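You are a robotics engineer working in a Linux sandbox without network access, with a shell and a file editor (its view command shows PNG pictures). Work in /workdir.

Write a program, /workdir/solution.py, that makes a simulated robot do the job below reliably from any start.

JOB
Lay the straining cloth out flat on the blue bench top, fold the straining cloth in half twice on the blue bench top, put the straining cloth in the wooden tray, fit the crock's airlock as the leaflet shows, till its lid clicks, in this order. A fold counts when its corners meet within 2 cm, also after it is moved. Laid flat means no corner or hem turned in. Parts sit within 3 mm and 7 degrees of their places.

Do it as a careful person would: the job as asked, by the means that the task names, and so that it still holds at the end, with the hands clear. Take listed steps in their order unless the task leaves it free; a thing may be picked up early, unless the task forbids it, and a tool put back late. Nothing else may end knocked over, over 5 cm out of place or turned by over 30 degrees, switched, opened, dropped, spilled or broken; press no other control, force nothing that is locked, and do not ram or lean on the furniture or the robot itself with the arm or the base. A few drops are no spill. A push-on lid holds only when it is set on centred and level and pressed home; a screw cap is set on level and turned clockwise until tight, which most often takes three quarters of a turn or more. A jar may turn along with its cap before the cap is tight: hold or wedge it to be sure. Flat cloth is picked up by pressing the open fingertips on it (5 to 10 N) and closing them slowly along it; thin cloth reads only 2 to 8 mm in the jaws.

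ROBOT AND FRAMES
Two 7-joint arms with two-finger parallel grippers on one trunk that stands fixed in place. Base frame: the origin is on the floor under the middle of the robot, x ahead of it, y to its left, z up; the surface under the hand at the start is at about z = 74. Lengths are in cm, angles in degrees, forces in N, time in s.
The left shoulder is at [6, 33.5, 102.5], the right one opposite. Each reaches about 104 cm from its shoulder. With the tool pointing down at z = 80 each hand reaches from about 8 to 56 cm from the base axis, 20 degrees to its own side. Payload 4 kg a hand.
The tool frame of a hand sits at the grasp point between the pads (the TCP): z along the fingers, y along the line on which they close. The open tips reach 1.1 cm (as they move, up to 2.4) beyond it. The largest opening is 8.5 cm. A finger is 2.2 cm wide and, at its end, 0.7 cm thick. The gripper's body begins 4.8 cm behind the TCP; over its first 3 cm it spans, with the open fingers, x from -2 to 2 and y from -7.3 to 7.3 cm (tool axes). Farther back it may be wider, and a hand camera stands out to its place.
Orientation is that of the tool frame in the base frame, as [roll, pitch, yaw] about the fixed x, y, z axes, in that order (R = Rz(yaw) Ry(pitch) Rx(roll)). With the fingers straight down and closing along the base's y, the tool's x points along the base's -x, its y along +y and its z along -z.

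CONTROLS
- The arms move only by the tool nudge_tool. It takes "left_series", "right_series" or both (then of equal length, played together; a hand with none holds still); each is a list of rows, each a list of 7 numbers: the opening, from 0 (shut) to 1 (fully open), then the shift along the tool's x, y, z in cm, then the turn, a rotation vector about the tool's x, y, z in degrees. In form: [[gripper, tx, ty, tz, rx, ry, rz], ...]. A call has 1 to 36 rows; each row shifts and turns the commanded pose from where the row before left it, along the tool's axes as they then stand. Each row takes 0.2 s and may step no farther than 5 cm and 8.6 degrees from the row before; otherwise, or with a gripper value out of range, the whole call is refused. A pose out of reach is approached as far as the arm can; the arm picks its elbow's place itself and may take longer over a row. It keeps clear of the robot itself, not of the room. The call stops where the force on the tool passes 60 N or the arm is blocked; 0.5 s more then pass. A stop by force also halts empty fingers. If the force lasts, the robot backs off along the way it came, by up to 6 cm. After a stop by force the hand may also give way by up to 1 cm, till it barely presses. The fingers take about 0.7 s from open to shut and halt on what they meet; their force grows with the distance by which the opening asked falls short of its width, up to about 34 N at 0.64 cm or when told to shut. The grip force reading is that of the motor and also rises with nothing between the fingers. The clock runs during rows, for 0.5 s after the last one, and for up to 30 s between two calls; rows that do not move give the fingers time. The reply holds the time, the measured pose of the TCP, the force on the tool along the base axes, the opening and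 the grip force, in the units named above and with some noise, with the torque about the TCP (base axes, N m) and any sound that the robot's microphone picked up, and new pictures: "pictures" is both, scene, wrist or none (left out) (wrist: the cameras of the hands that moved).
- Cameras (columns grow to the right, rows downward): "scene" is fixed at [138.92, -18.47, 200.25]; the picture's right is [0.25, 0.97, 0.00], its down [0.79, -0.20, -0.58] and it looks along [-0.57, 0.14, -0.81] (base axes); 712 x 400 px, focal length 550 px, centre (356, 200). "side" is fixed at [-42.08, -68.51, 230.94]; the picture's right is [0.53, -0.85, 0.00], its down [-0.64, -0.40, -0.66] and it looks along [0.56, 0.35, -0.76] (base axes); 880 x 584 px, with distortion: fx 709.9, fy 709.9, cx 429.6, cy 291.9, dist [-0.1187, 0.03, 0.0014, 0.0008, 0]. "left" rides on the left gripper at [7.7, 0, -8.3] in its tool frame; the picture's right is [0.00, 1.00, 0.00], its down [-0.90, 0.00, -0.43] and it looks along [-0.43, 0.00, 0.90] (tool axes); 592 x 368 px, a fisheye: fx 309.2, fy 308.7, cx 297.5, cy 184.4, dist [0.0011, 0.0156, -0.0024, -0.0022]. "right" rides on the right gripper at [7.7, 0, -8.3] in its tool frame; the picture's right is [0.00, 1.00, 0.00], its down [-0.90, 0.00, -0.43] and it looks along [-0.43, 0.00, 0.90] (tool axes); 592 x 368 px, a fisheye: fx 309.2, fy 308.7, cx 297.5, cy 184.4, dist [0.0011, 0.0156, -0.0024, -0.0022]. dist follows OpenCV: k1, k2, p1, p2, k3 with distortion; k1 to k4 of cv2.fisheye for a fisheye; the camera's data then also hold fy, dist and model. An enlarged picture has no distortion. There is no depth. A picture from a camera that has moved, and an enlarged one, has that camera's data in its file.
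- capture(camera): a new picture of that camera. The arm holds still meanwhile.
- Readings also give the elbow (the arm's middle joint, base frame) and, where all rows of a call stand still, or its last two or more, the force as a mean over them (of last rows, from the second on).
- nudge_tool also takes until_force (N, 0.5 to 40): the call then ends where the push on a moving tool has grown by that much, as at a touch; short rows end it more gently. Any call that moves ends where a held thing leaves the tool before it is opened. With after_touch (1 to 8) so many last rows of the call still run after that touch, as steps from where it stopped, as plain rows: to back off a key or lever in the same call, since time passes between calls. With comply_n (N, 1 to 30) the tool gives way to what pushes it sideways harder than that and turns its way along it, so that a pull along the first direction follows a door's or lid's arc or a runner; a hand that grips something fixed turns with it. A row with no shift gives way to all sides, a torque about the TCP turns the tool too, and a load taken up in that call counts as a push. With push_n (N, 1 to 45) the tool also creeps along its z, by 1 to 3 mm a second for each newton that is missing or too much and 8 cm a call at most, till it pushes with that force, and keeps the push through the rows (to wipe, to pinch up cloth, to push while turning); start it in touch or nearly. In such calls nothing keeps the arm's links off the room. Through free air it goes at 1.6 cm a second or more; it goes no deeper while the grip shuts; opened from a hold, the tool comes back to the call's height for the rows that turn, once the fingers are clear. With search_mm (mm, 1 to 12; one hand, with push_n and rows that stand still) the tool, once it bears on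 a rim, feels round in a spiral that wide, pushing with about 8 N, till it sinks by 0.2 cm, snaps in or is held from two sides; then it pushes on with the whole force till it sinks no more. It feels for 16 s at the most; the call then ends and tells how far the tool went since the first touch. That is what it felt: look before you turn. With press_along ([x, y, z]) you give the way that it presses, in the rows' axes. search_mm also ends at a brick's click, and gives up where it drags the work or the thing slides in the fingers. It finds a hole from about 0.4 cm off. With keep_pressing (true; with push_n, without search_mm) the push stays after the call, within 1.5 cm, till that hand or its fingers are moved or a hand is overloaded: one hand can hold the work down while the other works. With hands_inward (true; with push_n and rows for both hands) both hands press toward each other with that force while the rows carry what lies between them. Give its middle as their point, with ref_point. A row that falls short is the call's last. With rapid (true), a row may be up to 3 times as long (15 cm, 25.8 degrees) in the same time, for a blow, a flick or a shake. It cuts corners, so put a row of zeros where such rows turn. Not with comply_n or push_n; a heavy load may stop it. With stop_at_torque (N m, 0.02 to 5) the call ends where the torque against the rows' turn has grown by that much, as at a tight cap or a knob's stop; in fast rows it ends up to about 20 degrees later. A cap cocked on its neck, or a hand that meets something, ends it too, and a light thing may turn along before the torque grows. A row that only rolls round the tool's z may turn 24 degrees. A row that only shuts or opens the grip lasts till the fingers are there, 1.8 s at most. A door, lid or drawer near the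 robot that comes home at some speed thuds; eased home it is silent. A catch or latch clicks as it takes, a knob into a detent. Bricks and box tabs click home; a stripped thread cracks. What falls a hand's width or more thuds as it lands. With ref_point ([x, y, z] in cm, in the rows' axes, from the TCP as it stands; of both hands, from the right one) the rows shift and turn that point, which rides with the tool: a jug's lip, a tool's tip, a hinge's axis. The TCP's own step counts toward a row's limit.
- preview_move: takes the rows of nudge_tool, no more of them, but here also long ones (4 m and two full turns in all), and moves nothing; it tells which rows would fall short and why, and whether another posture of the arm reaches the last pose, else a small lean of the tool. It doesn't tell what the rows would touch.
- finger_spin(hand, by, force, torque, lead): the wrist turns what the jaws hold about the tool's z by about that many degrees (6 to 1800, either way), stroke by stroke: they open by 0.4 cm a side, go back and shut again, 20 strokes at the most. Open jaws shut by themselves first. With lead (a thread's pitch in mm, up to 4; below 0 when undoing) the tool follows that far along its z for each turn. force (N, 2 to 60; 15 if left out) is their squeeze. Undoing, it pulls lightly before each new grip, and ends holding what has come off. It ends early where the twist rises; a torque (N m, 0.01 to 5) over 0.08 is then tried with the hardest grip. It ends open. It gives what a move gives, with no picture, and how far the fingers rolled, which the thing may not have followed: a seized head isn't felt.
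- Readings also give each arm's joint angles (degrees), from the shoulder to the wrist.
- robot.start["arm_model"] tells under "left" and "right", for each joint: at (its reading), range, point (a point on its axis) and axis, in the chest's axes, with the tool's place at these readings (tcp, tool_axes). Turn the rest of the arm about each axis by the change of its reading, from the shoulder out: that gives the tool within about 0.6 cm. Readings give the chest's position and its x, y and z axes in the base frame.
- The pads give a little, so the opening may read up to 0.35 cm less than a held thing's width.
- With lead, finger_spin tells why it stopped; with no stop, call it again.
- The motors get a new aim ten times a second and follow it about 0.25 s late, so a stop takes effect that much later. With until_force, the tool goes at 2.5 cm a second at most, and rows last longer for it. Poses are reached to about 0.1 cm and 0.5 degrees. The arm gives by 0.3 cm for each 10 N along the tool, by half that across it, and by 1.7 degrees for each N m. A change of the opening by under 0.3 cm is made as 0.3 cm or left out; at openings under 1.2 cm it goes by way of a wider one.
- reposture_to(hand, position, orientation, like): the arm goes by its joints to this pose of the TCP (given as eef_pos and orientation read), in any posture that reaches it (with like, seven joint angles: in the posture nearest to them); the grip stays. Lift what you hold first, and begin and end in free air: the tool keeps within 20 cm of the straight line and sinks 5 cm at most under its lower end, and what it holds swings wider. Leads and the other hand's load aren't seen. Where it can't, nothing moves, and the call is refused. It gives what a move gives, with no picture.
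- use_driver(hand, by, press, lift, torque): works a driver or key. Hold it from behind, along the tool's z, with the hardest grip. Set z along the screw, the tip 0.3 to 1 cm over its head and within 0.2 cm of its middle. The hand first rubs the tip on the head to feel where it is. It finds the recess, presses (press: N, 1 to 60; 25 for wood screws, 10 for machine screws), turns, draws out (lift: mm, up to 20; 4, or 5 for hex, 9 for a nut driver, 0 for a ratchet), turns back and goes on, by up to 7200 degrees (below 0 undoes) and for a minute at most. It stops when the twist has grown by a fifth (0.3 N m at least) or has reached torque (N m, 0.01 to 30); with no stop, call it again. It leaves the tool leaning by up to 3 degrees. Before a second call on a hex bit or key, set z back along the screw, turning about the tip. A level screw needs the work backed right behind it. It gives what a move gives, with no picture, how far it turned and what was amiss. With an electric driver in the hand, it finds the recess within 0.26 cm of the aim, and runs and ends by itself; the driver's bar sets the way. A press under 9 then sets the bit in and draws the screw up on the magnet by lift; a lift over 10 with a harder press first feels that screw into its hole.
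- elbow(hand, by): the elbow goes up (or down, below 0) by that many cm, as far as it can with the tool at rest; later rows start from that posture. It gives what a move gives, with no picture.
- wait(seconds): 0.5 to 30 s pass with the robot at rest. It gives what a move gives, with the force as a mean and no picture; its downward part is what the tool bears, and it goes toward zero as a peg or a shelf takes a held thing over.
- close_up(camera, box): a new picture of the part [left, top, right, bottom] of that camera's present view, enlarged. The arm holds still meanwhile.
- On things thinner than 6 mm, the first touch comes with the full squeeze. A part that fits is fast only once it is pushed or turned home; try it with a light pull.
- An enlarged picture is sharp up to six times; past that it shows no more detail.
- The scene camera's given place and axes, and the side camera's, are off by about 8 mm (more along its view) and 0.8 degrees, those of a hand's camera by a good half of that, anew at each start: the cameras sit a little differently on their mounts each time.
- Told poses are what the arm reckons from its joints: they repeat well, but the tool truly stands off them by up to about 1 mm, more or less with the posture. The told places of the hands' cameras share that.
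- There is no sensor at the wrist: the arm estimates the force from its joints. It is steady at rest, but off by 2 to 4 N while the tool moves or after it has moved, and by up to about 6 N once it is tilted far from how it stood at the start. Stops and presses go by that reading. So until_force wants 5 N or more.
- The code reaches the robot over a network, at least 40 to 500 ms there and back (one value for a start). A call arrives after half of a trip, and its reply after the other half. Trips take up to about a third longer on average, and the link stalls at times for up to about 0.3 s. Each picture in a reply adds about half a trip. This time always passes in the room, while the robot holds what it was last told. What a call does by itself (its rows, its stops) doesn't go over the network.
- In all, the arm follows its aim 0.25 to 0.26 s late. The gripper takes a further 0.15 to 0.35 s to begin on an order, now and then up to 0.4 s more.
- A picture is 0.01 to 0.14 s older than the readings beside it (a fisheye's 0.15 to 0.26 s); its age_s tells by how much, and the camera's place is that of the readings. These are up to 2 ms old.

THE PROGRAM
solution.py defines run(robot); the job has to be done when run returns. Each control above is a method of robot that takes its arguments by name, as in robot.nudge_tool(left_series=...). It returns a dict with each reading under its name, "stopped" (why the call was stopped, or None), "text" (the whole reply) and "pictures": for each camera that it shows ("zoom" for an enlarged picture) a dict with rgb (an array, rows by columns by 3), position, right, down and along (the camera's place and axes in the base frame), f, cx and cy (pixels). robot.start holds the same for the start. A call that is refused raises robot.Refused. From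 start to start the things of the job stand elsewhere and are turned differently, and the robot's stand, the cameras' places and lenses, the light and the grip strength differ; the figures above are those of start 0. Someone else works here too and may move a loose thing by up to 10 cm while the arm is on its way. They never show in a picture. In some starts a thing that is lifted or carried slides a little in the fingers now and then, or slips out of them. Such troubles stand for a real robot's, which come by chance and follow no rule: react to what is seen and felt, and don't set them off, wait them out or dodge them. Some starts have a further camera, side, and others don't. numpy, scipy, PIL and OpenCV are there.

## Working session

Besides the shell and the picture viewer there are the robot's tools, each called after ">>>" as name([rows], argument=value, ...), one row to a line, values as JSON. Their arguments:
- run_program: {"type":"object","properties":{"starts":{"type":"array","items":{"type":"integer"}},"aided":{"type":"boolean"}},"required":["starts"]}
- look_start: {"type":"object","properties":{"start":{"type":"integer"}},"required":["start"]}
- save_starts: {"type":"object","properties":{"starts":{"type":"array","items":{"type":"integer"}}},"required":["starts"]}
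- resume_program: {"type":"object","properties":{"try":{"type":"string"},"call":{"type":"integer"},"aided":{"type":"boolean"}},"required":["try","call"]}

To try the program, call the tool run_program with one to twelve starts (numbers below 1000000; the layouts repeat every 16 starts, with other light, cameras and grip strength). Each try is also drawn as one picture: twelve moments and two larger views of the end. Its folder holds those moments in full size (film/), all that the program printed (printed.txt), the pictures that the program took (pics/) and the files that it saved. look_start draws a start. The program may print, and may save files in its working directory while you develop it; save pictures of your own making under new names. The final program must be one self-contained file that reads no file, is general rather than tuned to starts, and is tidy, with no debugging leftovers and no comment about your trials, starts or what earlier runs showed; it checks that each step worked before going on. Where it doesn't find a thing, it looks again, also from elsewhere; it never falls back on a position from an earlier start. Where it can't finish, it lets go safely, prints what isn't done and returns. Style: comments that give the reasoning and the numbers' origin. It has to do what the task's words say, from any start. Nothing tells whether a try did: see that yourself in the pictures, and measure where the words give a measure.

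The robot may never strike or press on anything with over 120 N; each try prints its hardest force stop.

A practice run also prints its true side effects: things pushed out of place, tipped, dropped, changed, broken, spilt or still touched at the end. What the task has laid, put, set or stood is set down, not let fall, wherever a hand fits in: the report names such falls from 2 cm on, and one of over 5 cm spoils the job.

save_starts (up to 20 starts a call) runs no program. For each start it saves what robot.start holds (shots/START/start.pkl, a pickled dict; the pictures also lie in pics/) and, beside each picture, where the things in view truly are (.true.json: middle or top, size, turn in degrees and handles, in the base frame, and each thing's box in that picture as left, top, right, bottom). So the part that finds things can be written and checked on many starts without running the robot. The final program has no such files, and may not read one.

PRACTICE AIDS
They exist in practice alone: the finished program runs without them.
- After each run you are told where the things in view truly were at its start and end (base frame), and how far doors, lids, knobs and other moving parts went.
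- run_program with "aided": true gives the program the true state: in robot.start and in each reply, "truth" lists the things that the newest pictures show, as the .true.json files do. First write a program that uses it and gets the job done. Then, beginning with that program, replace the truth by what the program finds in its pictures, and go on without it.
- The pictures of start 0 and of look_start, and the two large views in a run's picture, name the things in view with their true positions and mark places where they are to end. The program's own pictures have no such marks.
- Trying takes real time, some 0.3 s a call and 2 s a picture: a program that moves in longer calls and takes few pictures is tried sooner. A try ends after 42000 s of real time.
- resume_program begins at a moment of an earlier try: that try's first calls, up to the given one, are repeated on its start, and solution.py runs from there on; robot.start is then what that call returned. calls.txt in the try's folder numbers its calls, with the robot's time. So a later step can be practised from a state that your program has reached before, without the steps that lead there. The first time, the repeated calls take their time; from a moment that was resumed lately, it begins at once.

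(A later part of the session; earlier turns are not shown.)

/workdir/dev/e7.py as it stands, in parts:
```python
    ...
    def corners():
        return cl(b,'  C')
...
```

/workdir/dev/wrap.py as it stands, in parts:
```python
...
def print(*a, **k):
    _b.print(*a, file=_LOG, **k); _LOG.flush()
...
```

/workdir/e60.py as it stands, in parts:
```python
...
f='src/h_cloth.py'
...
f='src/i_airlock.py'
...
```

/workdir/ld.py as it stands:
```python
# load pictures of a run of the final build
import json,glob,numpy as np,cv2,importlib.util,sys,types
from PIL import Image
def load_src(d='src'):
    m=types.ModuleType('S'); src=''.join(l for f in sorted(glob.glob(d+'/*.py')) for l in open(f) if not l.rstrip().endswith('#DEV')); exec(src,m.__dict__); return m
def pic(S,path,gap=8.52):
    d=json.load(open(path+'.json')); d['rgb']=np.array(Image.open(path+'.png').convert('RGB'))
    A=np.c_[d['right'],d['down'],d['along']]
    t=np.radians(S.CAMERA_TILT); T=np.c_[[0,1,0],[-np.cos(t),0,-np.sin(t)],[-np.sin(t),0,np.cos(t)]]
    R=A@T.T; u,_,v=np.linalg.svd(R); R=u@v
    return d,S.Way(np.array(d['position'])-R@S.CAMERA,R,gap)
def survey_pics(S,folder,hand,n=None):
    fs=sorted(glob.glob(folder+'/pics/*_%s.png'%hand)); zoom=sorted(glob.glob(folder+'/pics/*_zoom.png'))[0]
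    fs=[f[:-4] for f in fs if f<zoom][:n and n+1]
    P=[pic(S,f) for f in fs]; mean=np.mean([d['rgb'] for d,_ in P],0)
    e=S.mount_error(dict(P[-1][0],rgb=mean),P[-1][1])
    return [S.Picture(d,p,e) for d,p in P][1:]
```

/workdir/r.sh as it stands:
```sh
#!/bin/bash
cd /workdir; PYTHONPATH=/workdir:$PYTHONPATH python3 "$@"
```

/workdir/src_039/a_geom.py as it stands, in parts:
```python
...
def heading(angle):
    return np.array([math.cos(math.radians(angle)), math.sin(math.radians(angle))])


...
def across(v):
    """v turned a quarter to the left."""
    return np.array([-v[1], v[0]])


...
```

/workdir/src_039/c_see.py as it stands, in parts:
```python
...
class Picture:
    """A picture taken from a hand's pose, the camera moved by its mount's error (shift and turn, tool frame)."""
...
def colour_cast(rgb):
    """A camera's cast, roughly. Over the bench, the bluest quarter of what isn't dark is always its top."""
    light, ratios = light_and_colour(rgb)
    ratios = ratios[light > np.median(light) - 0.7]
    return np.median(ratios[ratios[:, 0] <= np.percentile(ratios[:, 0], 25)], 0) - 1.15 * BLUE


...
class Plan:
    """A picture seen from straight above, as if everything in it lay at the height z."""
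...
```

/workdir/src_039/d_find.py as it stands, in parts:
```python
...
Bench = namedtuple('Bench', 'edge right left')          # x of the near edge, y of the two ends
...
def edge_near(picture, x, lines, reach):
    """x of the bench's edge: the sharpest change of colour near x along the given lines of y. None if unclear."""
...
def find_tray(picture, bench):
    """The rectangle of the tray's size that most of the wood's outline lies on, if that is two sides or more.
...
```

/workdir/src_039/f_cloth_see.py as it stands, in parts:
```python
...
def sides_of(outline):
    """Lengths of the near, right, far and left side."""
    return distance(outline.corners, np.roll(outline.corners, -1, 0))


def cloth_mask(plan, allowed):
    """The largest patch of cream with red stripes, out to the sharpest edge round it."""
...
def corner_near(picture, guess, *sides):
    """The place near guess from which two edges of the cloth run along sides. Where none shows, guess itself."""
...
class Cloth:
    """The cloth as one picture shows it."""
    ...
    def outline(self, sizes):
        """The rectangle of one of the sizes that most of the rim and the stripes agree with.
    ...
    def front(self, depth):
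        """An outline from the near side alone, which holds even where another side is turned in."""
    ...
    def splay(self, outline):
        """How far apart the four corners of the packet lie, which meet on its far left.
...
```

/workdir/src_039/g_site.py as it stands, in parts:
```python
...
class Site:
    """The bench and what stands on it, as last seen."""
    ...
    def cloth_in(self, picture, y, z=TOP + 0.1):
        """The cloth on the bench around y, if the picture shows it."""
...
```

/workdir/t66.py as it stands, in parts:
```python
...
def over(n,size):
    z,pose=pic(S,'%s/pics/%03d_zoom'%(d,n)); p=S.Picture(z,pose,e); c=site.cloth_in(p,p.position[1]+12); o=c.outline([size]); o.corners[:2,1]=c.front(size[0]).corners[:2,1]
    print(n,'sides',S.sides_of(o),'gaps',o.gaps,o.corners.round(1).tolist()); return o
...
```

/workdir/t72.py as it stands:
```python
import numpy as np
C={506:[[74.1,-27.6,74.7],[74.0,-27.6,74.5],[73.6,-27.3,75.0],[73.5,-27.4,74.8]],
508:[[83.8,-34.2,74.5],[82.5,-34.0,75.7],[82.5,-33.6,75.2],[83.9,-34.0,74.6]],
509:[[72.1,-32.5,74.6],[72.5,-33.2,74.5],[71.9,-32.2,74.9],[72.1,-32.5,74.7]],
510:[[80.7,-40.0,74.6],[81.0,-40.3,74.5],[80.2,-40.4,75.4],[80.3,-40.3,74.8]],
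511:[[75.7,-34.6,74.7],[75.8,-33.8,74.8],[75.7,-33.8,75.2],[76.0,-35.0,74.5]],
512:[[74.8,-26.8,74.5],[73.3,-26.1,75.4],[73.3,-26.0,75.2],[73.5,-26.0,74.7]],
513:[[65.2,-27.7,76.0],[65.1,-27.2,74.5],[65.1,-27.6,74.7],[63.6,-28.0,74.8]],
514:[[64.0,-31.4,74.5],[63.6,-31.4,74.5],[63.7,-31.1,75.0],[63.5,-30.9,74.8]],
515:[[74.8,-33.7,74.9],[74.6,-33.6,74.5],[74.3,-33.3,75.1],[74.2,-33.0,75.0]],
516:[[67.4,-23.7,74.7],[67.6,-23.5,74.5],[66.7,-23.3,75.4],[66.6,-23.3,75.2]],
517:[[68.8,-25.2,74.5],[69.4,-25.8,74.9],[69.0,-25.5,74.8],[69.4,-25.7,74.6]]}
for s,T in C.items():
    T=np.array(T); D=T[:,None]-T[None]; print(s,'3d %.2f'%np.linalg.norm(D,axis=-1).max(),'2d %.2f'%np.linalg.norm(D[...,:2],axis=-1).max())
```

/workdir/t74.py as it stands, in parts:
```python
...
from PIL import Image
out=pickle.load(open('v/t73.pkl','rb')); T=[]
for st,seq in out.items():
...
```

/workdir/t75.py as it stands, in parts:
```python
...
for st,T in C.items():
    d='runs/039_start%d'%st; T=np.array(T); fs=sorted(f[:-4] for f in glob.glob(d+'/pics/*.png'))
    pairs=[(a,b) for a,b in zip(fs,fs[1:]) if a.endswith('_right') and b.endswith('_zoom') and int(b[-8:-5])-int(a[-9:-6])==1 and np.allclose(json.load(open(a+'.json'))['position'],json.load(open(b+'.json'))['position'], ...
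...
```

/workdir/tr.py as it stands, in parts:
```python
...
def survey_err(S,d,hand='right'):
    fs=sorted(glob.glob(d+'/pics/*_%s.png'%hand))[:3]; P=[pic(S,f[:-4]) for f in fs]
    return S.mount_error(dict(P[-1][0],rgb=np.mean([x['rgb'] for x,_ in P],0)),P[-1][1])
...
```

View /workdir/v/a.png

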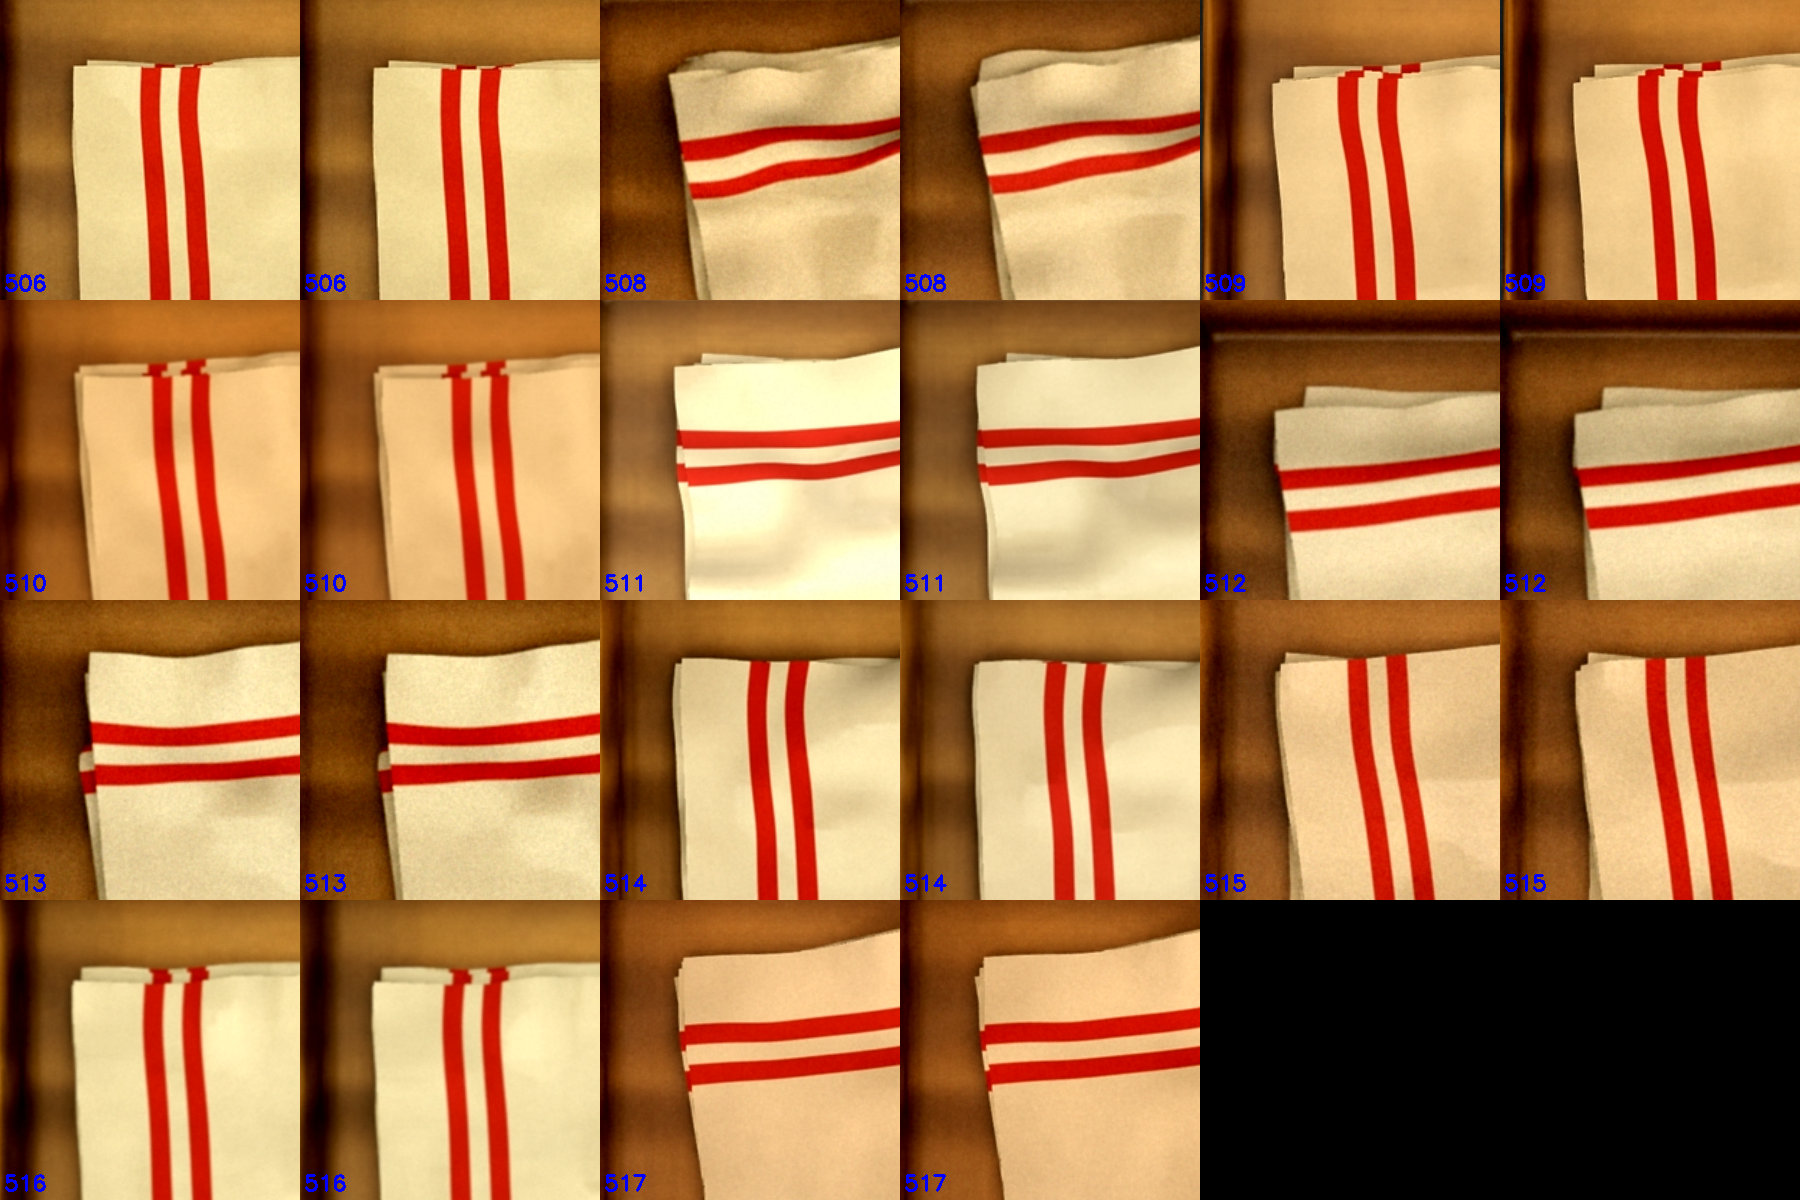

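```bash
cd /workdir && grep -n "FAR\|MISSES\|CLOTH\|TRUE\|^cloth" runs/037_start308/log.txt | cut -c1-260 | tail -24; cat dev/wrap.py | head -70; grep -n "DOUBLE =\|SINGLE =\|PACKET =" src_032/h_cloth.py src_037/h_cloth.py src_038/h_cloth.py src/h_cloth.py | cut -c1-100
```

```text
689:     NOW TRUE [[67.2, -23.7, 75.6], [67.2, -24.0, 75.4], [66.4, -22.8, 74.7], [67.0, -23.1, 74.5]] top 76.6 open 0.26
691:     NOW TRUE [[67.2, -23.7, 75.6], [67.2, -24.0, 75.4], [66.4, -22.8, 74.7], [67.0, -23.1, 74.5]] top 76.6 open 0.26
694:     NOW TRUE [[67.2, -23.7, 75.6], [67.2, -24.0, 75.4], [66.4, -22.8, 74.7], [67.0, -23.1, 74.5]] top 76.6 open 0.26
696:     NOW TRUE [[67.2, -23.7, 75.6], [67.2, -24.0, 75.4], [66.4, -22.8, 74.7], [67.0, -23.1, 74.5]] top 76.6 open 0.26
702:     NOW TRUE [[67.2, -23.7, 75.6], [67.2, -24.0, 75.4], [66.4, -22.8, 74.7], [67.0, -23.1, 74.5]] top 76.6 open 0.26
704:     NOW TRUE [[67.2, -23.7, 75.6], [67.2, -24.0, 75.4], [66.4, -22.8, 74.7], [67.0, -23.1, 74.5]] top 76.6 open 0.26
707:     NOW TRUE [[67.2, -23.7, 75.6], [67.2, -24.0, 75.4], [66.4, -22.8, 74.7], [67.0, -23.1, 74.5]] top 76.6 open 0.26
709:     NOW TRUE [[67.2, -23.7, 75.6], [67.2, -24.0, 75.4], [66.4, -22.8, 74.7], [67.0, -23.1, 74.5]] top 76.6 open 0.26
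713:     NOW TRUE [[67.2, -23.7, 75.6], [67.2, -24.0, 75.4], [66.4, -22.8, 74.7], [67.0, -23.1, 74.5]] top 76.6 open 0.26
715:     NOW TRUE [[67.2, -23.7, 75.6], [67.2, -24.0, 75.4], [66.4, -22.8, 74.7], [67.0, -23.1, 74.5]] top 76.6 open 0.26
719:     NOW TRUE [[67.2, -23.7, 75.6], [67.2, -24.0, 75.4], [66.4, -22.8, 74.7], [67.0, -23.1, 74.5]] top 76.6 open 0.26
721:     NOW TRUE [[67.2, -23.7, 75.6], [67.2, -24.0, 75.4], [66.4, -22.8, 74.7], [67.0, -23.1, 74.5]] top 76.6 open 0.26
723:     NOW TRUE [[67.2, -23.7, 75.6], [67.2, -24.0, 75.4], [66.4, -22.8, 74.7], [67.0, -23.1, 74.5]] top 76.6 open 0.26
726:     NOW TRUE [[67.2, -23.7, 75.6], [67.2, -24.0, 75.4], [66.4, -22.8, 74.7], [67.0, -23.1, 74.5]] top 76.6 open 0.26
728:     NOW TRUE [[67.2, -23.7, 75.6], [67.2, -24.0, 75.4], [66.4, -22.8, 74.7], [67.0, -23.1, 74.5]] top 76.6 open 0.26
734:     NOW TRUE [[67.2, -23.7, 75.6], [67.2, -24.0, 75.4], [66.4, -22.8, 74.7], [67.0, -23.1, 74.5]] top 76.6 open 0.26
736:     NOW TRUE [[67.2, -23.7, 75.6], [67.2, -24.0, 75.4], [66.4, -22.8, 74.7], [67.0, -23.1, 74.5]] top 76.6 open 0.26
739:     NOW TRUE [[67.2, -23.7, 75.6], [67.2, -24.0, 75.4], [66.4, -22.8, 74.7], [67.0, -23.1, 74.5]] top 76.6 open 0.26
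741:     NOW TRUE [[67.2, -23.7, 75.6], [67.2, -24.0, 75.4], [66.4, -22.8, 74.7], [67.0, -23.1, 74.5]] top 76.6 open 0.26
743:     NOW TRUE [[67.2, -23.7, 75.6], [67.2, -24.0, 75.4], [66.4, -22.8, 74.7], [67.0, -23.1, 74.5]] top 76.6 open 0.26
745:     NOW TRUE [[67.2, -23.7, 75.6], [67.2, -24.0, 75.4], [66.4, -22.8, 74.7], [67.0, -23.1, 74.5]] top 76.6 open 0.26
747:     NOW TRUE [[67.2, -23.7, 75.6], [67.2, -24.0, 75.4], [66.4, -22.8, 74.7], [67.0, -23.1, 74.5]] top 76.6 open 0.26
749:     NOW TRUE [[67.2, -23.7, 75.6], [67.2, -24.0, 75.4], [66.4, -22.8, 74.7], [67.0, -23.1, 74.5]] top 76.6 open 0.26
754:     NOW TRUE [[67.2, -23.7, 75.6], [67.2, -24.0, 75.4], [66.4, -22.8, 74.7], [67.0, -23.1, 74.5]] top 76.6 open 0.26


# ================================================================= development wrapper
import pickle, traceback, sys as _sys, time as _time, builtins as _b
np.set_printoptions(precision=2, suppress=True, linewidth=220)
_LOG = open('log.txt', 'w'); _REC = []; _P = None
def print(*a, **k):
    _b.print(*a, file=_LOG, **k); _LOG.flush()
def _where():
    f = _sys._getframe(2); names = []
    while f and f.f_code.co_name != 'run':
        if f.f_code.co_name not in ('play', 'go', 'go_warily', 'aim', 'call', '<lambda>', '_run'): names.append(f.f_code.co_name)
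        f = f.f_back
    return '<'.join(names[:3])
class Proxy:
    def __init__(s, robot):
        s.r, s.start, s.Refused, s.n, s.T, s.t = robot, robot.start, robot.Refused, 0, {}, 0
        s.truth(robot.start); s.last = robot.start
    def truth(s, r):
        s.now = {t['name'] + ('_top' if 'top' in t else ''): t for t in r.pop('truth', [])}; s.T.update(s.now)
    def __getattr__(s, name):
        def call(**k):
            s.n += 1; w = _where()
            if name == 'close_up' and 'see_cloth' in w and s.last['time'] > CLOTH_CAP: raise TimeoutError('cloth cap')
            if s.last['time'] > CAP: raise TimeoutError('cap')
            try: r = getattr(s.r, name)(**k)
            except s.r.Refused as e:
                print('  #%d %s %s REFUSED %s' % (s.n, name, w, str(e)[:300])); raise
            if r.get('pictures'):
                s.truth(r); _REC.append(dict(n=s.n, where=w, pictures=r['pictures'], truth=s.now, pose={h: (s.last[h + '_eef_pos'], s.last[h + '_orientation'], s.last[h + '_finger_gap']) for h in HANDS}))
                pickle.dump(_REC[-1], open('rec%03d.pkl' % s.n, 'wb')); _REC.pop()
                print('  #%d %s %s' % (s.n, name, w))
            elif 'left_eef_pos' in r:
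                if 'truth' in r: s.truth(r); print('     NOW', _cloth())
                s.last = r; hs = [h for h in HANDS if h + '_series' in k or k.get('hand') == h]
                extra = [l[:230] for l in r['text'].split('\n') if l and not l.startswith(('left_', 'right_', 'time', 'chest', 'left joints', 'right joints', 'stops so far'))]
                print('  #%d t%.1f %s' % (s.n, r['time'], w), *['%s p%s F%s g%.2f/%d J%s' % (h[0], np.round(r[h + '_eef_pos'], 1).tolist(), np.round(r[h + '_contact_force']).astype(int).tolist(), r[h + '_finger_gap'], r[h + '_gripper_force'], np.round(r[h + '_joint angles']).astype(int).tolist()) for h in hs], *extra, sep=' | ')
            return r
        return call
def _cloth():
    t = _P.now.get('straining cloth')
    return 'TRUE %s top %s open %s' % (t['own_corners'], t['top_z'], t['lies_open']) if t else 'no truth'
def peek(tag):
    if not PEEK: return
    cam = 'side' if 'side' in _P.start['pictures'] else 'scene'
    t = _P.T.get('straining cloth'); d = _P.start['pictures'][cam]; box = None
    if tag in ('down', 'half', 'free', 'hung', 'pinned', 'faced', 'pulled'):
        c = np.mean([_P.last[h + '_eef_pos'] for h in HANDS], 0) + ((5, 0, -4) if tag in ('faced', 'hung', 'pulled') else (-7, 0, -2))
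        r = distance(*[_P.last[h + '_eef_pos'] for h in HANDS]) / 2 + 11
        q = (c - d['position']) @ np.c_[d['right'], d['down'], d['along']]; u = np.array([d['cx'], d['cy']]) + d['f'] * q[:2] / q[2]; w = d['f'] * r / q[2]
        size = np.array(d['rgb'].shape[1::-1]); lo = np.clip(u - w, 0, size - 40); box = np.r_[lo, np.clip(u + w, lo + 40, size)].astype(int).tolist()
    if box: _P.close_up(camera=cam, box=box)
    else: _P.capture(camera=cam)
    print('PEEK', tag, _cloth())
def wrists(tag):
    if not PEEK or _sys._getframe(2).f_code.co_name == 'face_pass': return
    for h in HANDS: _P.capture(camera=h)
    print('WRIST', tag, _cloth())
def note(cloth, outline):
    print('SEEN', cloth and 'open %.2f' % cloth.open, outline and 'angle %.1f size %s gaps %s sides %s spill %.1f corners %s' % (outline.angle, outline.size, outline.gaps.round(1), (sides_of(outline) - np.tile(outline.size[::-1], 2)).round(1), outline.spill, outline.corners.round(1).tolist()), '\n    ', _cloth())
    if cloth is not None and _P.n:
        P = cloth.plan; im = P.rgb.copy(); px = lambda p: tuple(((p - P.origin) * P.density).astype(int)[::-1].tolist())
        for p in cloth.rim[::4]: cv2.circle(im, px(p), 1, (0, 0, 0), -1)
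        for k in range(4 if outline else 0): cv2.line(im, px(outline.corners[k]), px(outline.corners[k - 1]), (0, 255, 0), 1)
        cv2.imwrite('c%03d.jpg' % _P.n, im[::-1, ::-1, ::-1])
FORCE = False
def force_restart(work):
    global FORCE
    if not FORCE: return
    FORCE = False; cloth = work.site.see_cloth_in_tray(); print('FORCED', _cloth())
src_032/h_cloth.py:33:SINGLE = Grip(2.0, 2.5, 0.4, 6.5, 0.2, 0, 1.4, 1.0, 2.9)    # most of a finger
src_032/h_cloth.py:34:DOUBLE = Grip(2.6, 2.8, 0.5, 6.5, 0.3, 4, 1.9, 1.6, 4.1)    # for a layer that
src_032/h_cloth.py:35:PACKET = Grip(2.8, 3.2, 0.5, 7.5, 0.5, 4, 3.0, 2.7, 5.0)    # deeper still, an
src_037/h_cloth.py:33:SINGLE = Grip(2.0, 2.5, 0.4, 6.5, 0.2, 0, 1.4, 1.0, 2.9)    # most of a finger
src_037/h_cloth.py:34:DOUBLE = Grip(2.6, 2.8, 0.5, 6.5, 0.3, 4, 1.9, 2.0, 4.1)    # for a layer that
src_037/h_cloth.py:35:PACKET = Grip(2.8, 3.2, 0.5, 7.5, 0.5, 4, 3.0, 2.7, 5.0)    # deeper still, an
src_038/h_cloth.py:33:SINGLE = Grip(2.0, 2.5, 0.4, 6.5, 0.2, 0, 1.4, 1.0, 2.9)    # most of a finger
src_038/h_cloth.py:34:DOUBLE = Grip(2.6, 2.8, 0.5, 6.5, 0.3, 4, 1.9, 2.0, 4.1)    # for a layer that
src_038/h_cloth.py:35:PACKET = Grip(2.8, 3.2, 0.5, 7.5, 0.5, 4, 3.0, 2.7, 5.0)    # deeper still, an
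src/h_cloth.py:33:SINGLE = Grip(2.0, 2.5, 0.4, 6.5, 0.2, 0, 1.4, 1.0, 2.9)    # most of a finger's w
src/h_cloth.py:34:DOUBLE = Grip(2.6, 2.8, 0.5, 6.5, 0.3, 4, 1.9, 2.1, 4.1)    # for a layer that lie
src/h_cloth.py:35:PACKET = Grip(2.8, 3.2, 0.5, 7.5, 0.5, 4, 3.0, 2.7, 5.0)    # deeper still, and wi
```

```bash
cd /workdir && cat > t76.py <<'E'
import re,glob,numpy as np
np.set_printoptions(precision=1,suppress=True,linewidth=200,sign=' ')
def spun(p,a):
    a=np.radians(a); return np.asarray(p)@np.array([[np.cos(a),np.sin(a)],[-np.sin(a),np.cos(a)]])
for run in ('032','037'):
  A=[]
  for d in sorted(glob.glob('runs/%s_start*'%run)):
    L=open(d+'/log.txt').read().split('\n'); seq=[]; pre=None
    for i,l in enumerate(L):
        if l.startswith('MISSES'): seq.append(i)
    def truth_before(i):
        for l in L[i::-1]:
            m=re.search(r'TRUE (\[\[.*?\]\])',l)
            if m: return np.array(eval(m.group(1)))
    sp=[i for i,l in enumerate(L) if l.startswith('SEEN') and i>seq[-1] and re.search(r'size \[1[79]',l)]
    if not sp: continue
    T2=truth_before(seq[-1]); T1=truth_before(seq[-2])
    m=re.search(r'TRUE (\[\[.*?\]\])',L[sp[-1]+1]); 
    if not m: continue
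    T3=np.array(eval(m.group(1))); deep='size [19' in L[sp[-1]]
    # pairs after fold 1: the two on the left stay put in... (near left after the turn is moved)
    left=np.argsort(-T1[:,1])[:2]; right=np.argsort(-T1[:,1])[2:]   # far left -> near left (moved in fold 2); far right -> far left
    f2=T2[left,:2].mean(0)-T2[right,:2].mean(0); t=T3[right,:2].mean(0)-T3[left,:2].mean(0)
    w=lambda T,p:T[p[T1[p,2].argmax()],:2]-T[p[T1[p,2].argmin()],:2]
    pred=np.array([-f2[1],-f2[0]])
    print(d[5:],'deep' if deep else 'wide','fold1 L',w(T1,left),'R',w(T1,right),'| fold2',f2,'as tray',pred,'| tray',t,'carry',t-pred,'inL',w(T3,left),'inR',w(T3,right),'z',np.sort(T3[:,2])-74.4,'sp %.1f'%np.linalg.norm(T3[:,None]-T3[None],axis=-1).max())
    A.append(np.r_[f2,t,t-pred,w(T3,left),w(T3,right)])
  print(np.array2string(np.mean(A,0),precision=2),np.array2string(np.std(A,0),precision=2))
E
python3 t76.py
```

```text
 nan  nan
037_start304 wide fold1 L [-0.3  0.2] R [ 0.4  0.3] | fold2 [ 0.2 -0.6] as tray [ 0.6 -0.2] | tray [ 0.4 -0.2] carry [-0.2 -0. ] inL [-0.4  0.8] inR [ 0.4 -0.2] z [ 0.1  0.2  0.5  0.5] sp 1.1
037_start306 deep fold1 L [ 0.3 -0.3] R [-0.4 -0.5] | fold2 [ 0.3 -0.2] as tray [ 0.2 -0.3] | tray [-0.1 -0.6] carry [-0.3 -0.2] inL [ 0.1 -0.2] inR [-0.1  0.7] z [ 0.1  0.2  0.4  0.6] sp 1.1
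037_start307 deep fold1 L [ 0.2  0. ] R [ 0.2 -0.1] | fold2 [-0.5 -0.2] as tray [ 0.2  0.5] | tray [ 0.   0.2] carry [-0.2 -0.3] inL [-0.1  0. ] inR [ 0.1  0.2] z [ 0.1  0.3  0.4  0.6] sp 0.5
037_start308 wide fold1 L [ 0.6 -0.4] R [ 0.  0.] | fold2 [ 0.4 -1.2] as tray [ 1.2 -0.4] | tray [ 0.5 -0.9] carry [-0.7 -0.4] inL [ 0.6 -0.2] inR [ 0.  0.] z [ 0.1  0.3  0.9  1.1] sp 1.5
037_start314 deep fold1 L [-0.4 -0.1] R [-1.1  0. ] | fold2 [-0.2 -0.1] as tray [ 0.1  0.2] | tray [-0.3 -0.1] carry [-0.4 -0.2] inL [-0.6 -0.1] inR [-0.8  0.2] z [ 0.3  0.4  0.5  0.5] sp 1.0
037_start315 wide fold1 L [ 0.3 -0.2] R [ 0.   0.2] | fold2 [-0.6  0.2] as tray [-0.2  0.6] | tray [-0.2  0.4] carry [-0.  -0.2] inL [-0.2  0.2] inR [-0.1 -0.2] z [ 0.1  0.4  0.7  0.9] sp 1.0
037_start316 deep fold1 L [ 0.2  0. ] R [ 0.7 -0.3] | fold2 [ 0.2 -0.2] as tray [ 0.2 -0.2] | tray [-0.1 -0.6] carry [-0.3 -0.3] inL [-0.2  0.1] inR [ 0.3  0.2] z [ 0.1  0.3  0.3  0.6] sp 0.8
037_start317 deep fold1 L [ 0.4 -0.4] R [-0.1 -0.2] | fold2 [ 0.  -0.5] as tray [ 0.5 -0. ] | tray [ 0.1 -0.1] carry [-0.4 -0.1] inL [ 0.2 -0.3] inR [ 0.2  0. ] z [ 0.1  0.2  0.3  0.5] sp 0.5
037_start322 deep fold1 L [ 0.  -0.1] R [-0.3  0.1] | fold2 [-0.2 -0.1] as tray [ 0.1  0.2] | tray [-0.1  0. ] carry [-0.2 -0.2] inL [-0.5 -0.1] inR [-0.2 -0.1] z [ 0.1  0.3  0.4  0.6] sp 0.6
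037_start327 deep fold1 L [-0.1  0.2] R [ 0.4  0.3] | fold2 [ 0.  -0.1] as tray [ 0.1 -0. ] | tray [-0.1  0.1] carry [-0.3  0.1] inL [-1.1  0.4] inR [ 0.1 -0.2] z [ 0.1  0.3  0.3  0.4] sp 1.2
[-0.03 -0.3   0.01 -0.15 -0.29 -0.19 -0.22  0.06 -0.01  0.06] [ 0.33  0.35  0.23  0.37  0.17  0.15  0.45  0.32  0.32  0.27]
numpy/_core/fromnumeric.py:3860: RuntimeWarning: Mean of empty slice.
  return _methods._mean(a, axis=axis, dtype=dtype,
numpy/_core/_methods.py:144: RuntimeWarning: invalid value encountered in scalar divide
  ret = ret.dtype.type(ret / rcount)
numpy/_core/_methods.py:222: RuntimeWarning: Degrees of freedom <= 0 for slice
  ret = _var(a, axis=axis, dtype=dtype, out=out, ddof=ddof,
numpy/_core/_methods.py:180: RuntimeWarning: invalid value encountered in divide
  arrmean = um.true_divide(arrmean, div, out=arrmean,
numpy/_core/_methods.py:214: RuntimeWarning: invalid value encountered in scalar divide
  ret = ret.dtype.type(ret / rcount)
```

```bash
cd /workdir && for d in runs/037_start*; do echo $d $(grep "^FAR" $d/log.txt | tail -1 | cut -c1-170); done; cat > t77.py <<'E'
# replay fold 2 of unaided runs: overhead corner, hand-camera corner, and in-tray offsets
from tr import *
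exec(open('t72.py').read().split('for s,T')[0])
S=load_src(); np.set_printoptions(precision=2,suppress=True,linewidth=200,sign=' ')
ANG={506:24,508:1,509:-15,510:-10,511:-20,512:8,513:4,514:27,515:-24,516:-3,517:-12}
EDGE={506:(37.2,0.1),508:(42.2,-9.9),509:(32.2,-4.9),510:(42.2,-4.9),511:(37.2,-4.9),512:(37.2,-9.9),513:(32.2,.1),514:(37.2,-4.9),515:(37.2,-4.9),516:(37.2,.1),517:(37.2,.1)}
seqs=pickle.load(open('v/t73.pkl','rb')); rows=[]; ims=[]
for st,(edge,yb) in EDGE.items():
    d='runs/039_start%d'%st; E={}
    for h in ('left','right'):
        E[h]=(survey_err(S,d,h),S.colour_cast(np.hstack([np.array(Image.open(f).convert('RGB')) for f in sorted(glob.glob(d+'/pics/*_%s.png'%h))[:3]])))
    site=S.Site.__new__(S.Site); site.bench=S.Bench(edge,yb-62.8,yb+62.8); site.things={}; site.tray=None
    seq=seqs[st]; k=max(i for i,s in enumerate(seq) if 0.45<s[1]<0.55); n0,n1=int(seq[k][0]),int(seq[k+1][0])
    def over(n,sizes):
        z,pose=pic(S,'%s/pics/%03d_zoom'%(d,n)); p=S.Picture(z,pose,*E['right']); y=p.position[1]+12; c=site.cloth_in(p,y)
        cov=c.plan.points[c.mask&(c.plan.points[...,0]<edge+2),1]; free=[l for l in y+np.arange(-26,26,0.5) if not (abs(cov-l)<1.5).any()]
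        s=S.edge_near(p,edge,free,1.2); p.position[0]+=edge-s if s else 0; c=site.cloth_in(p,y,74.1 if c.open>0.45 else 74.6)
        o=c.outline(sizes); o.corners[:2,1]=c.front(o.size[0]).corners[:2,1]; return o
    o=over(n0,[(39,17.2),(34.4,19.5)]); f=over(n1,[o.size*(0.5,1)]); fw=S.heading(o.angle)
    lf=[x for x in sorted(glob.glob(d+'/pics/*_left.png')) if n0<int(x[-12:-9])<n1][-1]
    z,pose=pic(S,lf[:-4],0); g=o.corners[3]-(2.5,0); P=S.Picture(z,pose,*E['left']); seen=S.corner_near(P,g,-fw,-S.across(fw))
    T=np.array(C[st]); R=S.spun(T[:,:2],-ANG[st])[T[:,2].argsort()]; t=R[2:].mean(0)-R[:2].mean(0)
    print(st,o.size,'angle %.1f'%o.angle,'seen-over',seen-g,'after-over',f.corners[3]-g,'tray',t,'sides',S.sides_of(o)-np.tile(o.size[::-1],2))
    rows.append(np.r_[seen-g,t])
    Q=S.Plan(P,g,5,74.2,30); im=Q.rgb.copy()
    for p,col in ((g,(0,255,0)),(seen,(255,0,255))): cv2.circle(im,tuple(((p-Q.origin)*30).astype(int)[::-1].tolist()),3,col,-1)
    im=np.ascontiguousarray(im[::-1,::-1]); cv2.putText(im,'%d'%st,(4,290),0,0.7,(0,0,255),2); ims.append(im)
rows=np.array(rows); print(rows.mean(0),rows.std(0)); print(np.corrcoef(rows.T))
ims.append(ims[0]*0); Image.fromarray(np.vstack([np.hstack(ims[i:i+4]) for i in (0,4,8)])).save('v/a.png')
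E
OMP_NUM_THREADS=2 ./r.sh t77.py
```

```text
runs/037_start304 FAR left [72.48 -9.65] was [74.68 -8.95] TRUE [[72.2, -9.8, 74.2], [71.8, -9.4, 74.2], [64.4, -10.7, 82.3], [64.2, -10.6, 82.3]] top 82.4 open 0.28
runs/037_start306 FAR left [67.3 -8.62] was [69.4 -7.92] TRUE [[59.8, -9.3, 81.8], [67.0, -8.9, 74.2], [66.7, -8.6, 74.1], [60.5, -10.0, 82.0]] top 82.0 open 0.28
runs/037_start307 FAR left [67.26 -4.85] was [69.56 -4.55] TRUE [[59.6, -5.9, 81.5], [67.0, -4.5, 74.3], [67.0, -4.7, 74.1], [60.0, -6.2, 81.7]] top 81.7 open 0.28
runs/037_start308 FAR left [73.1 -6.83] was [74.7 -5.93] TRUE [[72.4, -6.8, 74.1], [71.9, -6.5, 74.1], [64.2, -7.9, 81.5], [63.9, -7.4, 81.9]] top 82.0 open 0.29
runs/037_start310 FAR right [ 68.35 -36.87] was [ 69.75 -37.77] TRUE [[67.6, -2.9, 74.4], [67.6, -37.0, 74.5], [59.0, -37.3, 81.6], [59.5, -3.8, 82.5]] top 82.5 open 0.56
runs/037_start311 FAR right [ 77.49 -27.45] was [ 79.69 -27.05] TRUE [[77.3, 7.3, 74.2], [77.2, -27.2, 74.8], [69.7, -26.7, 82.1], [70.2, 5.8, 81.7]] top 82.1 open 0.54
runs/037_start314 FAR left [67.24 0.86] was [69.54 1.36] TRUE [[59.7, -0.4, 81.2], [66.7, -0.4, 74.3], [66.8, 0.8, 74.1], [60.1, -0.4, 81.7]] top 81.7 open 0.29
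runs/037_start315 FAR left [ 67.05 -19.9 ] was [ 69.85 -19.3 ] TRUE [[58.8, -20.7, 82.3], [59.3, -21.1, 82.5], [67.1, -19.9, 74.1], [66.9, -19.8, 74.2]] top 82.6 open 0.28
runs/037_start316 FAR left [ 72.88 -10.05] was [74.38 -8.75] TRUE [[64.1, -9.6, 81.4], [72.0, -9.6, 74.4], [71.9, -10.2, 74.2], [64.4, -10.0, 81.5]] top 81.6 open 0.29
runs/037_start317 FAR left [ 62.39 -10.31] was [ 64.49 -10.01] TRUE [[54.7, -11.4, 81.6], [62.0, -10.3, 74.2], [61.9, -10.1, 74.1], [55.4, -12.1, 81.8]] top 81.8 open 0.29
runs/037_start322 FAR left [67.28 -8.6 ] was [69.68 -7.9 ] TRUE [[59.8, -9.3, 81.2], [66.7, -9.3, 74.4], [66.8, -8.9, 74.1], [60.2, -9.3, 81.7]] top 81.7 open 0.27
runs/037_start327 FAR left [72.37 5.48] was [74.67 5.98] TRUE [[65.3, 4.5, 81.5], [71.9, 5.5, 74.3], [72.3, 5.2, 74.1], [65.2, 4.5, 81.6]] top 81.6 open 0.29
506 [ 39.   17.2] angle -1.0 seen-over [ 0.1  0.3] after-over [-0.18  0.29] tray [-0.36  0.43] sides [-0.09 -0.16 -0.34 -0.12]
508 [ 34.4  19.5] angle -1.5 seen-over [ 0.5 -1.1] after-over [-0.43  0.22] tray [-1.34  0.32] sides [-0.64 -0.01  0.38  0.16]
509 [ 39.   17.2] angle -2.0 seen-over [ 0.5 -0.5] after-over [ 0.   -0.76] tray [-0.42  0.41] sides [-0.09  0.59 -0.33 -0.05]
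510 [ 39.   17.2] angle -1.5 seen-over [ 0.2 -0.9] after-over [-0.2  -0.67] tray [-0.56 -0.3 ] sides [-0.32  0.42 -0.13  0.37]
511 [ 34.4  19.5] angle -0.5 seen-over [ 0.2 -1. ] after-over [ 0.2  -0.57] tray [-0.44  0.91] sides [ 0.01 -0.78  0.2  -0.03]
512 [ 34.4  19.5] angle 0.5 seen-over [ 0.1  0. ] after-over [-0.27 -0.14] tray [-0.79  0.46] sides [-0.07 -0.52  0.19  0.61]
513 [ 34.4  19.5] angle -1.0 seen-over [ 0.2 -0.3] after-over [ 0.04 -0.54] tray [-0.73 -0.4 ] sides [ 0.21 -0.03 -0.23 -0.06]
514 [ 39.   17.2] angle -1.0 seen-over [ 0.3 -0.1] after-over [-0.08 -0.34] tray [ 0.    0.45] sides [ 0.01  0.02 -0.35 -0.25]
515 [ 39.   17.2] angle 0.0 seen-over [ 0.3 -0.6] after-over [-0.26 -0.47] tray [-0.61  0.27] sides [ 0.3  0.2 -0.2  0.3]
516 [ 39.   17.2] angle -2.0 seen-over [ 0.1 -0.3] after-over [-0.03  0.09] tray [-0.86  0.26] sides [-0.05  0.32 -0.12 -0.37]
517 [ 34.4  19.5] angle 0.5 seen-over [ 0.8 -0.4] after-over [-0.14 -1.01] tray [ 0.14 -0.17] sides [ 0.32 -0.43 -0.08 -0.47]
[ 0.3  -0.45 -0.54  0.24] [ 0.21  0.41  0.39  0.37]
[[ 1.   -0.32  0.33 -0.23]
 [-0.32  1.    0.37  0.01]
 [ 0.33  0.37  1.   -0.03]
 [-0.23  0.01 -0.03  1.  ]]
```

View /workdir/v/a.png

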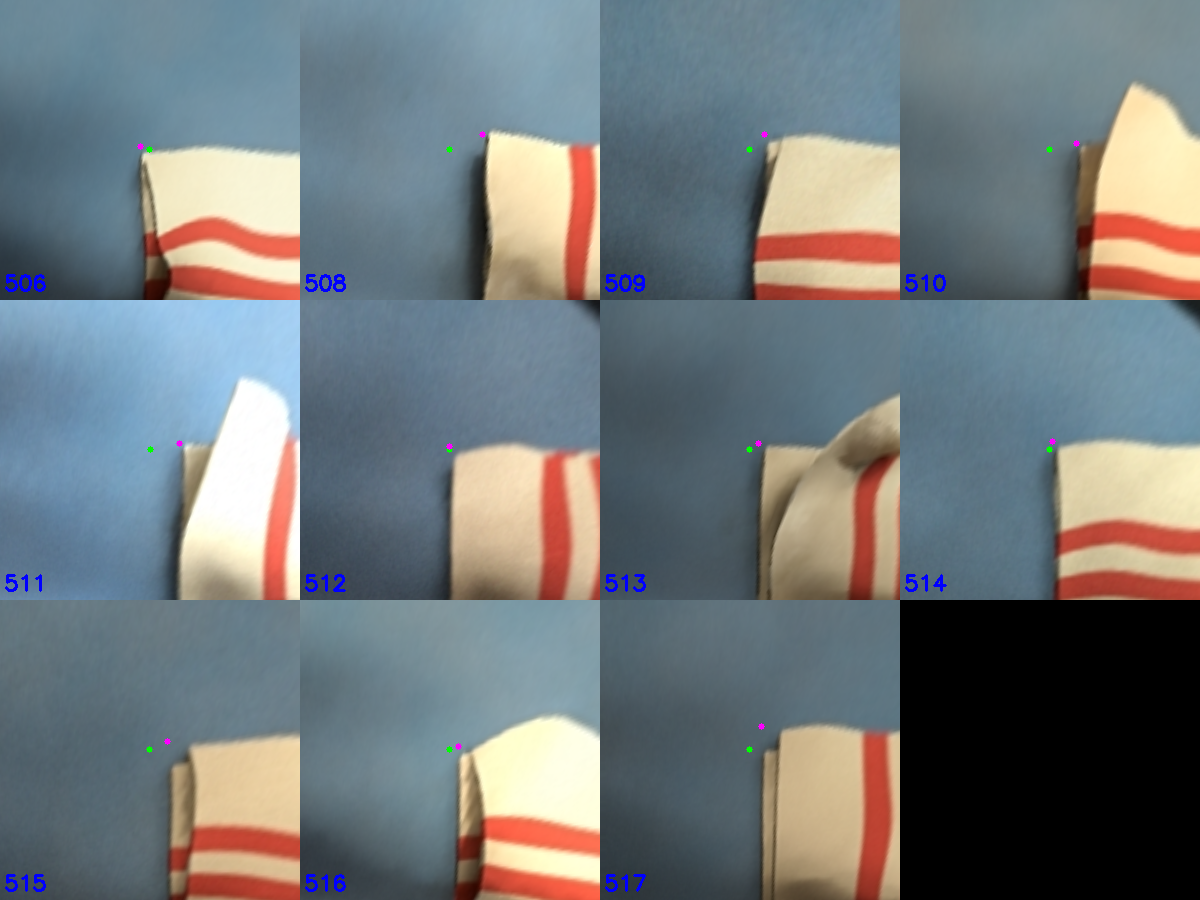

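```bash
cd /workdir && cat > t78.py <<'E'
from tr import *
S=load_src(); np.set_printoptions(precision=2,suppress=True,linewidth=200,sign=' ')
EDGE={506:(37.2,0.1),508:(42.2,-9.9),509:(32.2,-4.9),510:(42.2,-4.9),511:(37.2,-4.9),512:(37.2,-9.9),513:(32.2,.1),514:(37.2,-4.9),515:(37.2,-4.9),516:(37.2,.1),517:(37.2,.1)}
seqs=pickle.load(open('v/t73.pkl','rb')); ims=[]
for st,(edge,yb) in EDGE.items():
    d='runs/039_start%d'%st; E={}
    for h in ('right',):
        E[h]=(survey_err(S,d,h),S.colour_cast(np.hstack([np.array(Image.open(f).convert('RGB')) for f in sorted(glob.glob(d+'/pics/*_%s.png'%h))[:3]])))
    site=S.Site.__new__(S.Site); site.bench=S.Bench(edge,yb-62.8,yb+62.8); site.things={}; site.tray=None
    seq=seqs[st]
    def over(n,sizes):
        z,pose=pic(S,'%s/pics/%03d_zoom'%(d,n)); p=S.Picture(z,pose,*E['right']); y=p.position[1]+12; c=site.cloth_in(p,y)
        c=site.cloth_in(p,y,74.1 if c.open>0.45 else 74.6)
        o=c.outline(sizes); o.corners[:2,1]=c.front(o.size[0]).corners[:2,1]; return o,p
    for k in [i for i in range(1,len(seq)-1) if seq[i][1]>0.9 and seq[i+1][1]<0.55]:
        fl,_=over(int(seq[k-1][0]),S.WHOLE); o,_=over(int(seq[k][0]),[fl.size]); f,p=over(int(seq[k+1][0]),[o.size*(0.5,1)]); _,r,fs,l=S.sides_of(f)
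        print(st,o.size,'flat gaps',fl.gaps,'edge gaps',o.gaps,'misses',np.array([fs-o.size[1],2*r+1-o.size[0],2*l+1-o.size[0]]),'gaps',f.gaps)
        if st in (508,512,513): ims.append(S.Plan(p,f.corners.mean(0),np.array([12.5,20]),74.1,15).rgb[::-1,::-1])
    if st==508:
        fs=sorted(f[:-4] for f in glob.glob(d+'/pics/*.png'))
        pairs=[(a,b) for a,b in zip(fs,fs[1:]) if a.endswith('_right') and b.endswith('_zoom') and int(b[-8:-5])-int(a[-9:-6])==1 and np.allclose(json.load(open(a+'.json'))['position'],json.load(open(b+'.json'))['position'],atol=0.2)]
        for a,b in pairs[:-2]:
            da,pose=pic(S,a); t=S.find_tray(S.Picture(da,pose,*E['right']),S.Bench(20,-200,100))
            plan=S.Plan(S.Picture(pic(S,b)[0],pose,*E['right']),t.centre,16,S.TRAY_FLOOR+0.6)
            cl=S.Cloth(plan,S.cloth_mask(plan,abs(S.spun(plan.points-t.centre,-t.angle)).max(2)<S.TRAY_SIDE/2)); o=cl.outline([(19.5,17.2),(17.2,19.5)])
            print(b,'splay %.2f'%cl.splay(o),o.gaps,o.spill,S.sides_of(o)-np.tile(o.size[::-1],2)); ims.append(S.Plan(plan.picture,t.centre,np.array([12.5,20]),75,15).rgb[::-1,::-1])
while len(ims)%3: ims.append(ims[0]*0)
Image.fromarray(np.vstack([np.hstack(ims[i:i+3]) for i in range(0,len(ims),3)])).save('v/a.png')
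E
OMP_NUM_THREADS=2 ./r.sh t78.py; grep -v '#DEV$' src/h_cloth.py | sed -n 466,492p
```

```text
506 [ 34.4  39. ] flat gaps [ 0.27  0.35  0.17  0.08] edge gaps [ 0.52  0.35  0.05  0.1 ] misses [ 0.43  0.27  0.7 ] gaps [ 0.11  0.08  0.13  0.04]
508 [ 39.   34.4] flat gaps [ 0.38  0.19  0.21  0.18] edge gaps [ 0.67  0.14  0.16  0.17] misses [ 0.32  1.07  1.51] gaps [ 0.17  0.15  0.16  0.07]
508 [ 39.   34.4] flat gaps [ 0.05  0.12  0.36  0.34] edge gaps [ 0.11  0.12  0.41  0.28] misses [ 0.28  1.39  1.13] gaps [ 0.34  0.14  0.04  0.25]
runs/039_start508/pics/244_zoom splay 1.09 [ 0.37  0.12  0.05  0.46] 0.6409217074482019 [-0.55 -0.05 -0.03  1.25]
runs/039_start508/pics/254_zoom splay 1.07 [ 0.44  0.14  0.04  0.5 ] 0.6691483430970706 [-0.54 -0.1  -0.    1.29]
509 [ 34.4  39. ] flat gaps [ 0.27  0.69  0.25  0.23] edge gaps [ 0.43  0.87  0.17  0.15] misses [ 0.47  0.59  0.16] gaps [ 0.09  0.1   0.7   0.28]
510 [ 34.4  39. ] flat gaps [ 0.28  0.13  0.26  0.1 ] edge gaps [ 0.27  0.1   0.31  0.11] misses [ 1.05 -2.8  -2.76] gaps [ 0.08  0.06  0.6   0.36]
510 [ 34.4  39. ] flat gaps [ 0.25  0.2   0.13  0.26] edge gaps [ 0.31  0.84  0.17  0.16] misses [ 0.22  0.75  0.4 ] gaps [ 0.06  0.14  0.05  0.1 ]
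511 [ 39.   34.4] flat gaps [ 0.48  0.69  0.09  0.1 ] edge gaps [ 0.54  1.17  0.1   0.05] misses [ 0.2   1.09  0.88] gaps [ 0.15  0.03  0.21  0.13]
512 [ 39.   34.4] flat gaps [ 0.31  0.18  0.12  0.24] edge gaps [ 0.24  0.02  0.06  0.16] misses [ 0.38  1.39  0.45] gaps [ 0.05  0.15  0.31  0.48]
513 [ 39.   34.4] flat gaps [ 0.16  0.63  0.18  0.28] edge gaps [ 0.11  1.61  0.18  0.23] misses [ 0.41  0.65  1.11] gaps [ 0.04  0.09  0.46  0.58]
514 [ 34.4  39. ] flat gaps [ 0.2   0.29  0.09  0.16] edge gaps [ 0.59  0.7   0.09  0.16] misses [ 0.35  0.42  0.74] gaps [ 0.11  0.1   0.05  0.11]
515 [ 34.4  39. ] flat gaps [ 0.23  0.33  0.23  0.14] edge gaps [ 0.62  0.54  0.32  0.2 ] misses [ 1.04  0.44  0.93] gaps [ 0.05  0.06  0.41  0.4 ]
516 [ 34.4  39. ] flat gaps [ 0.22  0.13  0.22  0.17] edge gaps [ 0.35  0.1   0.16  0.19] misses [ 0.36  0.52  0.88] gaps [ 0.1   0.07  0.16  0.1 ]
517 [ 39.   34.4] flat gaps [ 0.1   0.42  0.23  0.12] edge gaps [ 0.22  0.28  0.16  0.35] misses [ 0.31  0.85  1.28] gaps [ 0.16  0.14  0.27  0.3 ]
    def lay_flat(self):
        """Returns the outline once all four corners show and every side has its length.

        A pass straightens the side that hangs down, but not one beside it that is turned in. Pinches keep turning
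        sides in, so the faces are taken whenever the near side is straight, even if that holds such a flap fast:
        the next pass, by another side, then lets it hang.
        """
        best, moves, since = 0, [], 0                   # since counts the moves when the cloth last got more open
        while self.arms.last['time'] < PATIENCE:
            cloth = self.site.see_cloth()
            outline = cloth.outline(WHOLE) if cloth.open >= 0.45 else None
            if cloth.open > best + 0.03:
                best, since = cloth.open, len(moves)
            # Clean corners read within 0.5 cm of the rectangle's, turned ones 1.2 or more. Between lie those
            # that keep a curl, and these have to do once stroking hasn't taken it out.
            allowed = min(1.1, 0.8 + 0.1 * moves.count('stroke'))
            spread = outline and outline.spill < 2 and max(np.tile(outline.size[::-1], 2) - sides_of(outline)) < 1.3
            if spread and outline.gaps.max() <= allowed:
                return outline
            front = cloth.front(outline.size[0]) if cloth.open > 0.55 else None
            repeats = 3 if front and front.size[1] > outline.size[1] - 2 else 1
            try:
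                if len(moves) - since > (6 if outline else 2):
                    best = 0
                    moves.append('lift')
                    self.reshuffle(cloth)
                elif spread and outline.gaps.max() < 2.2 and moves[-1:] == ['faces']:
```

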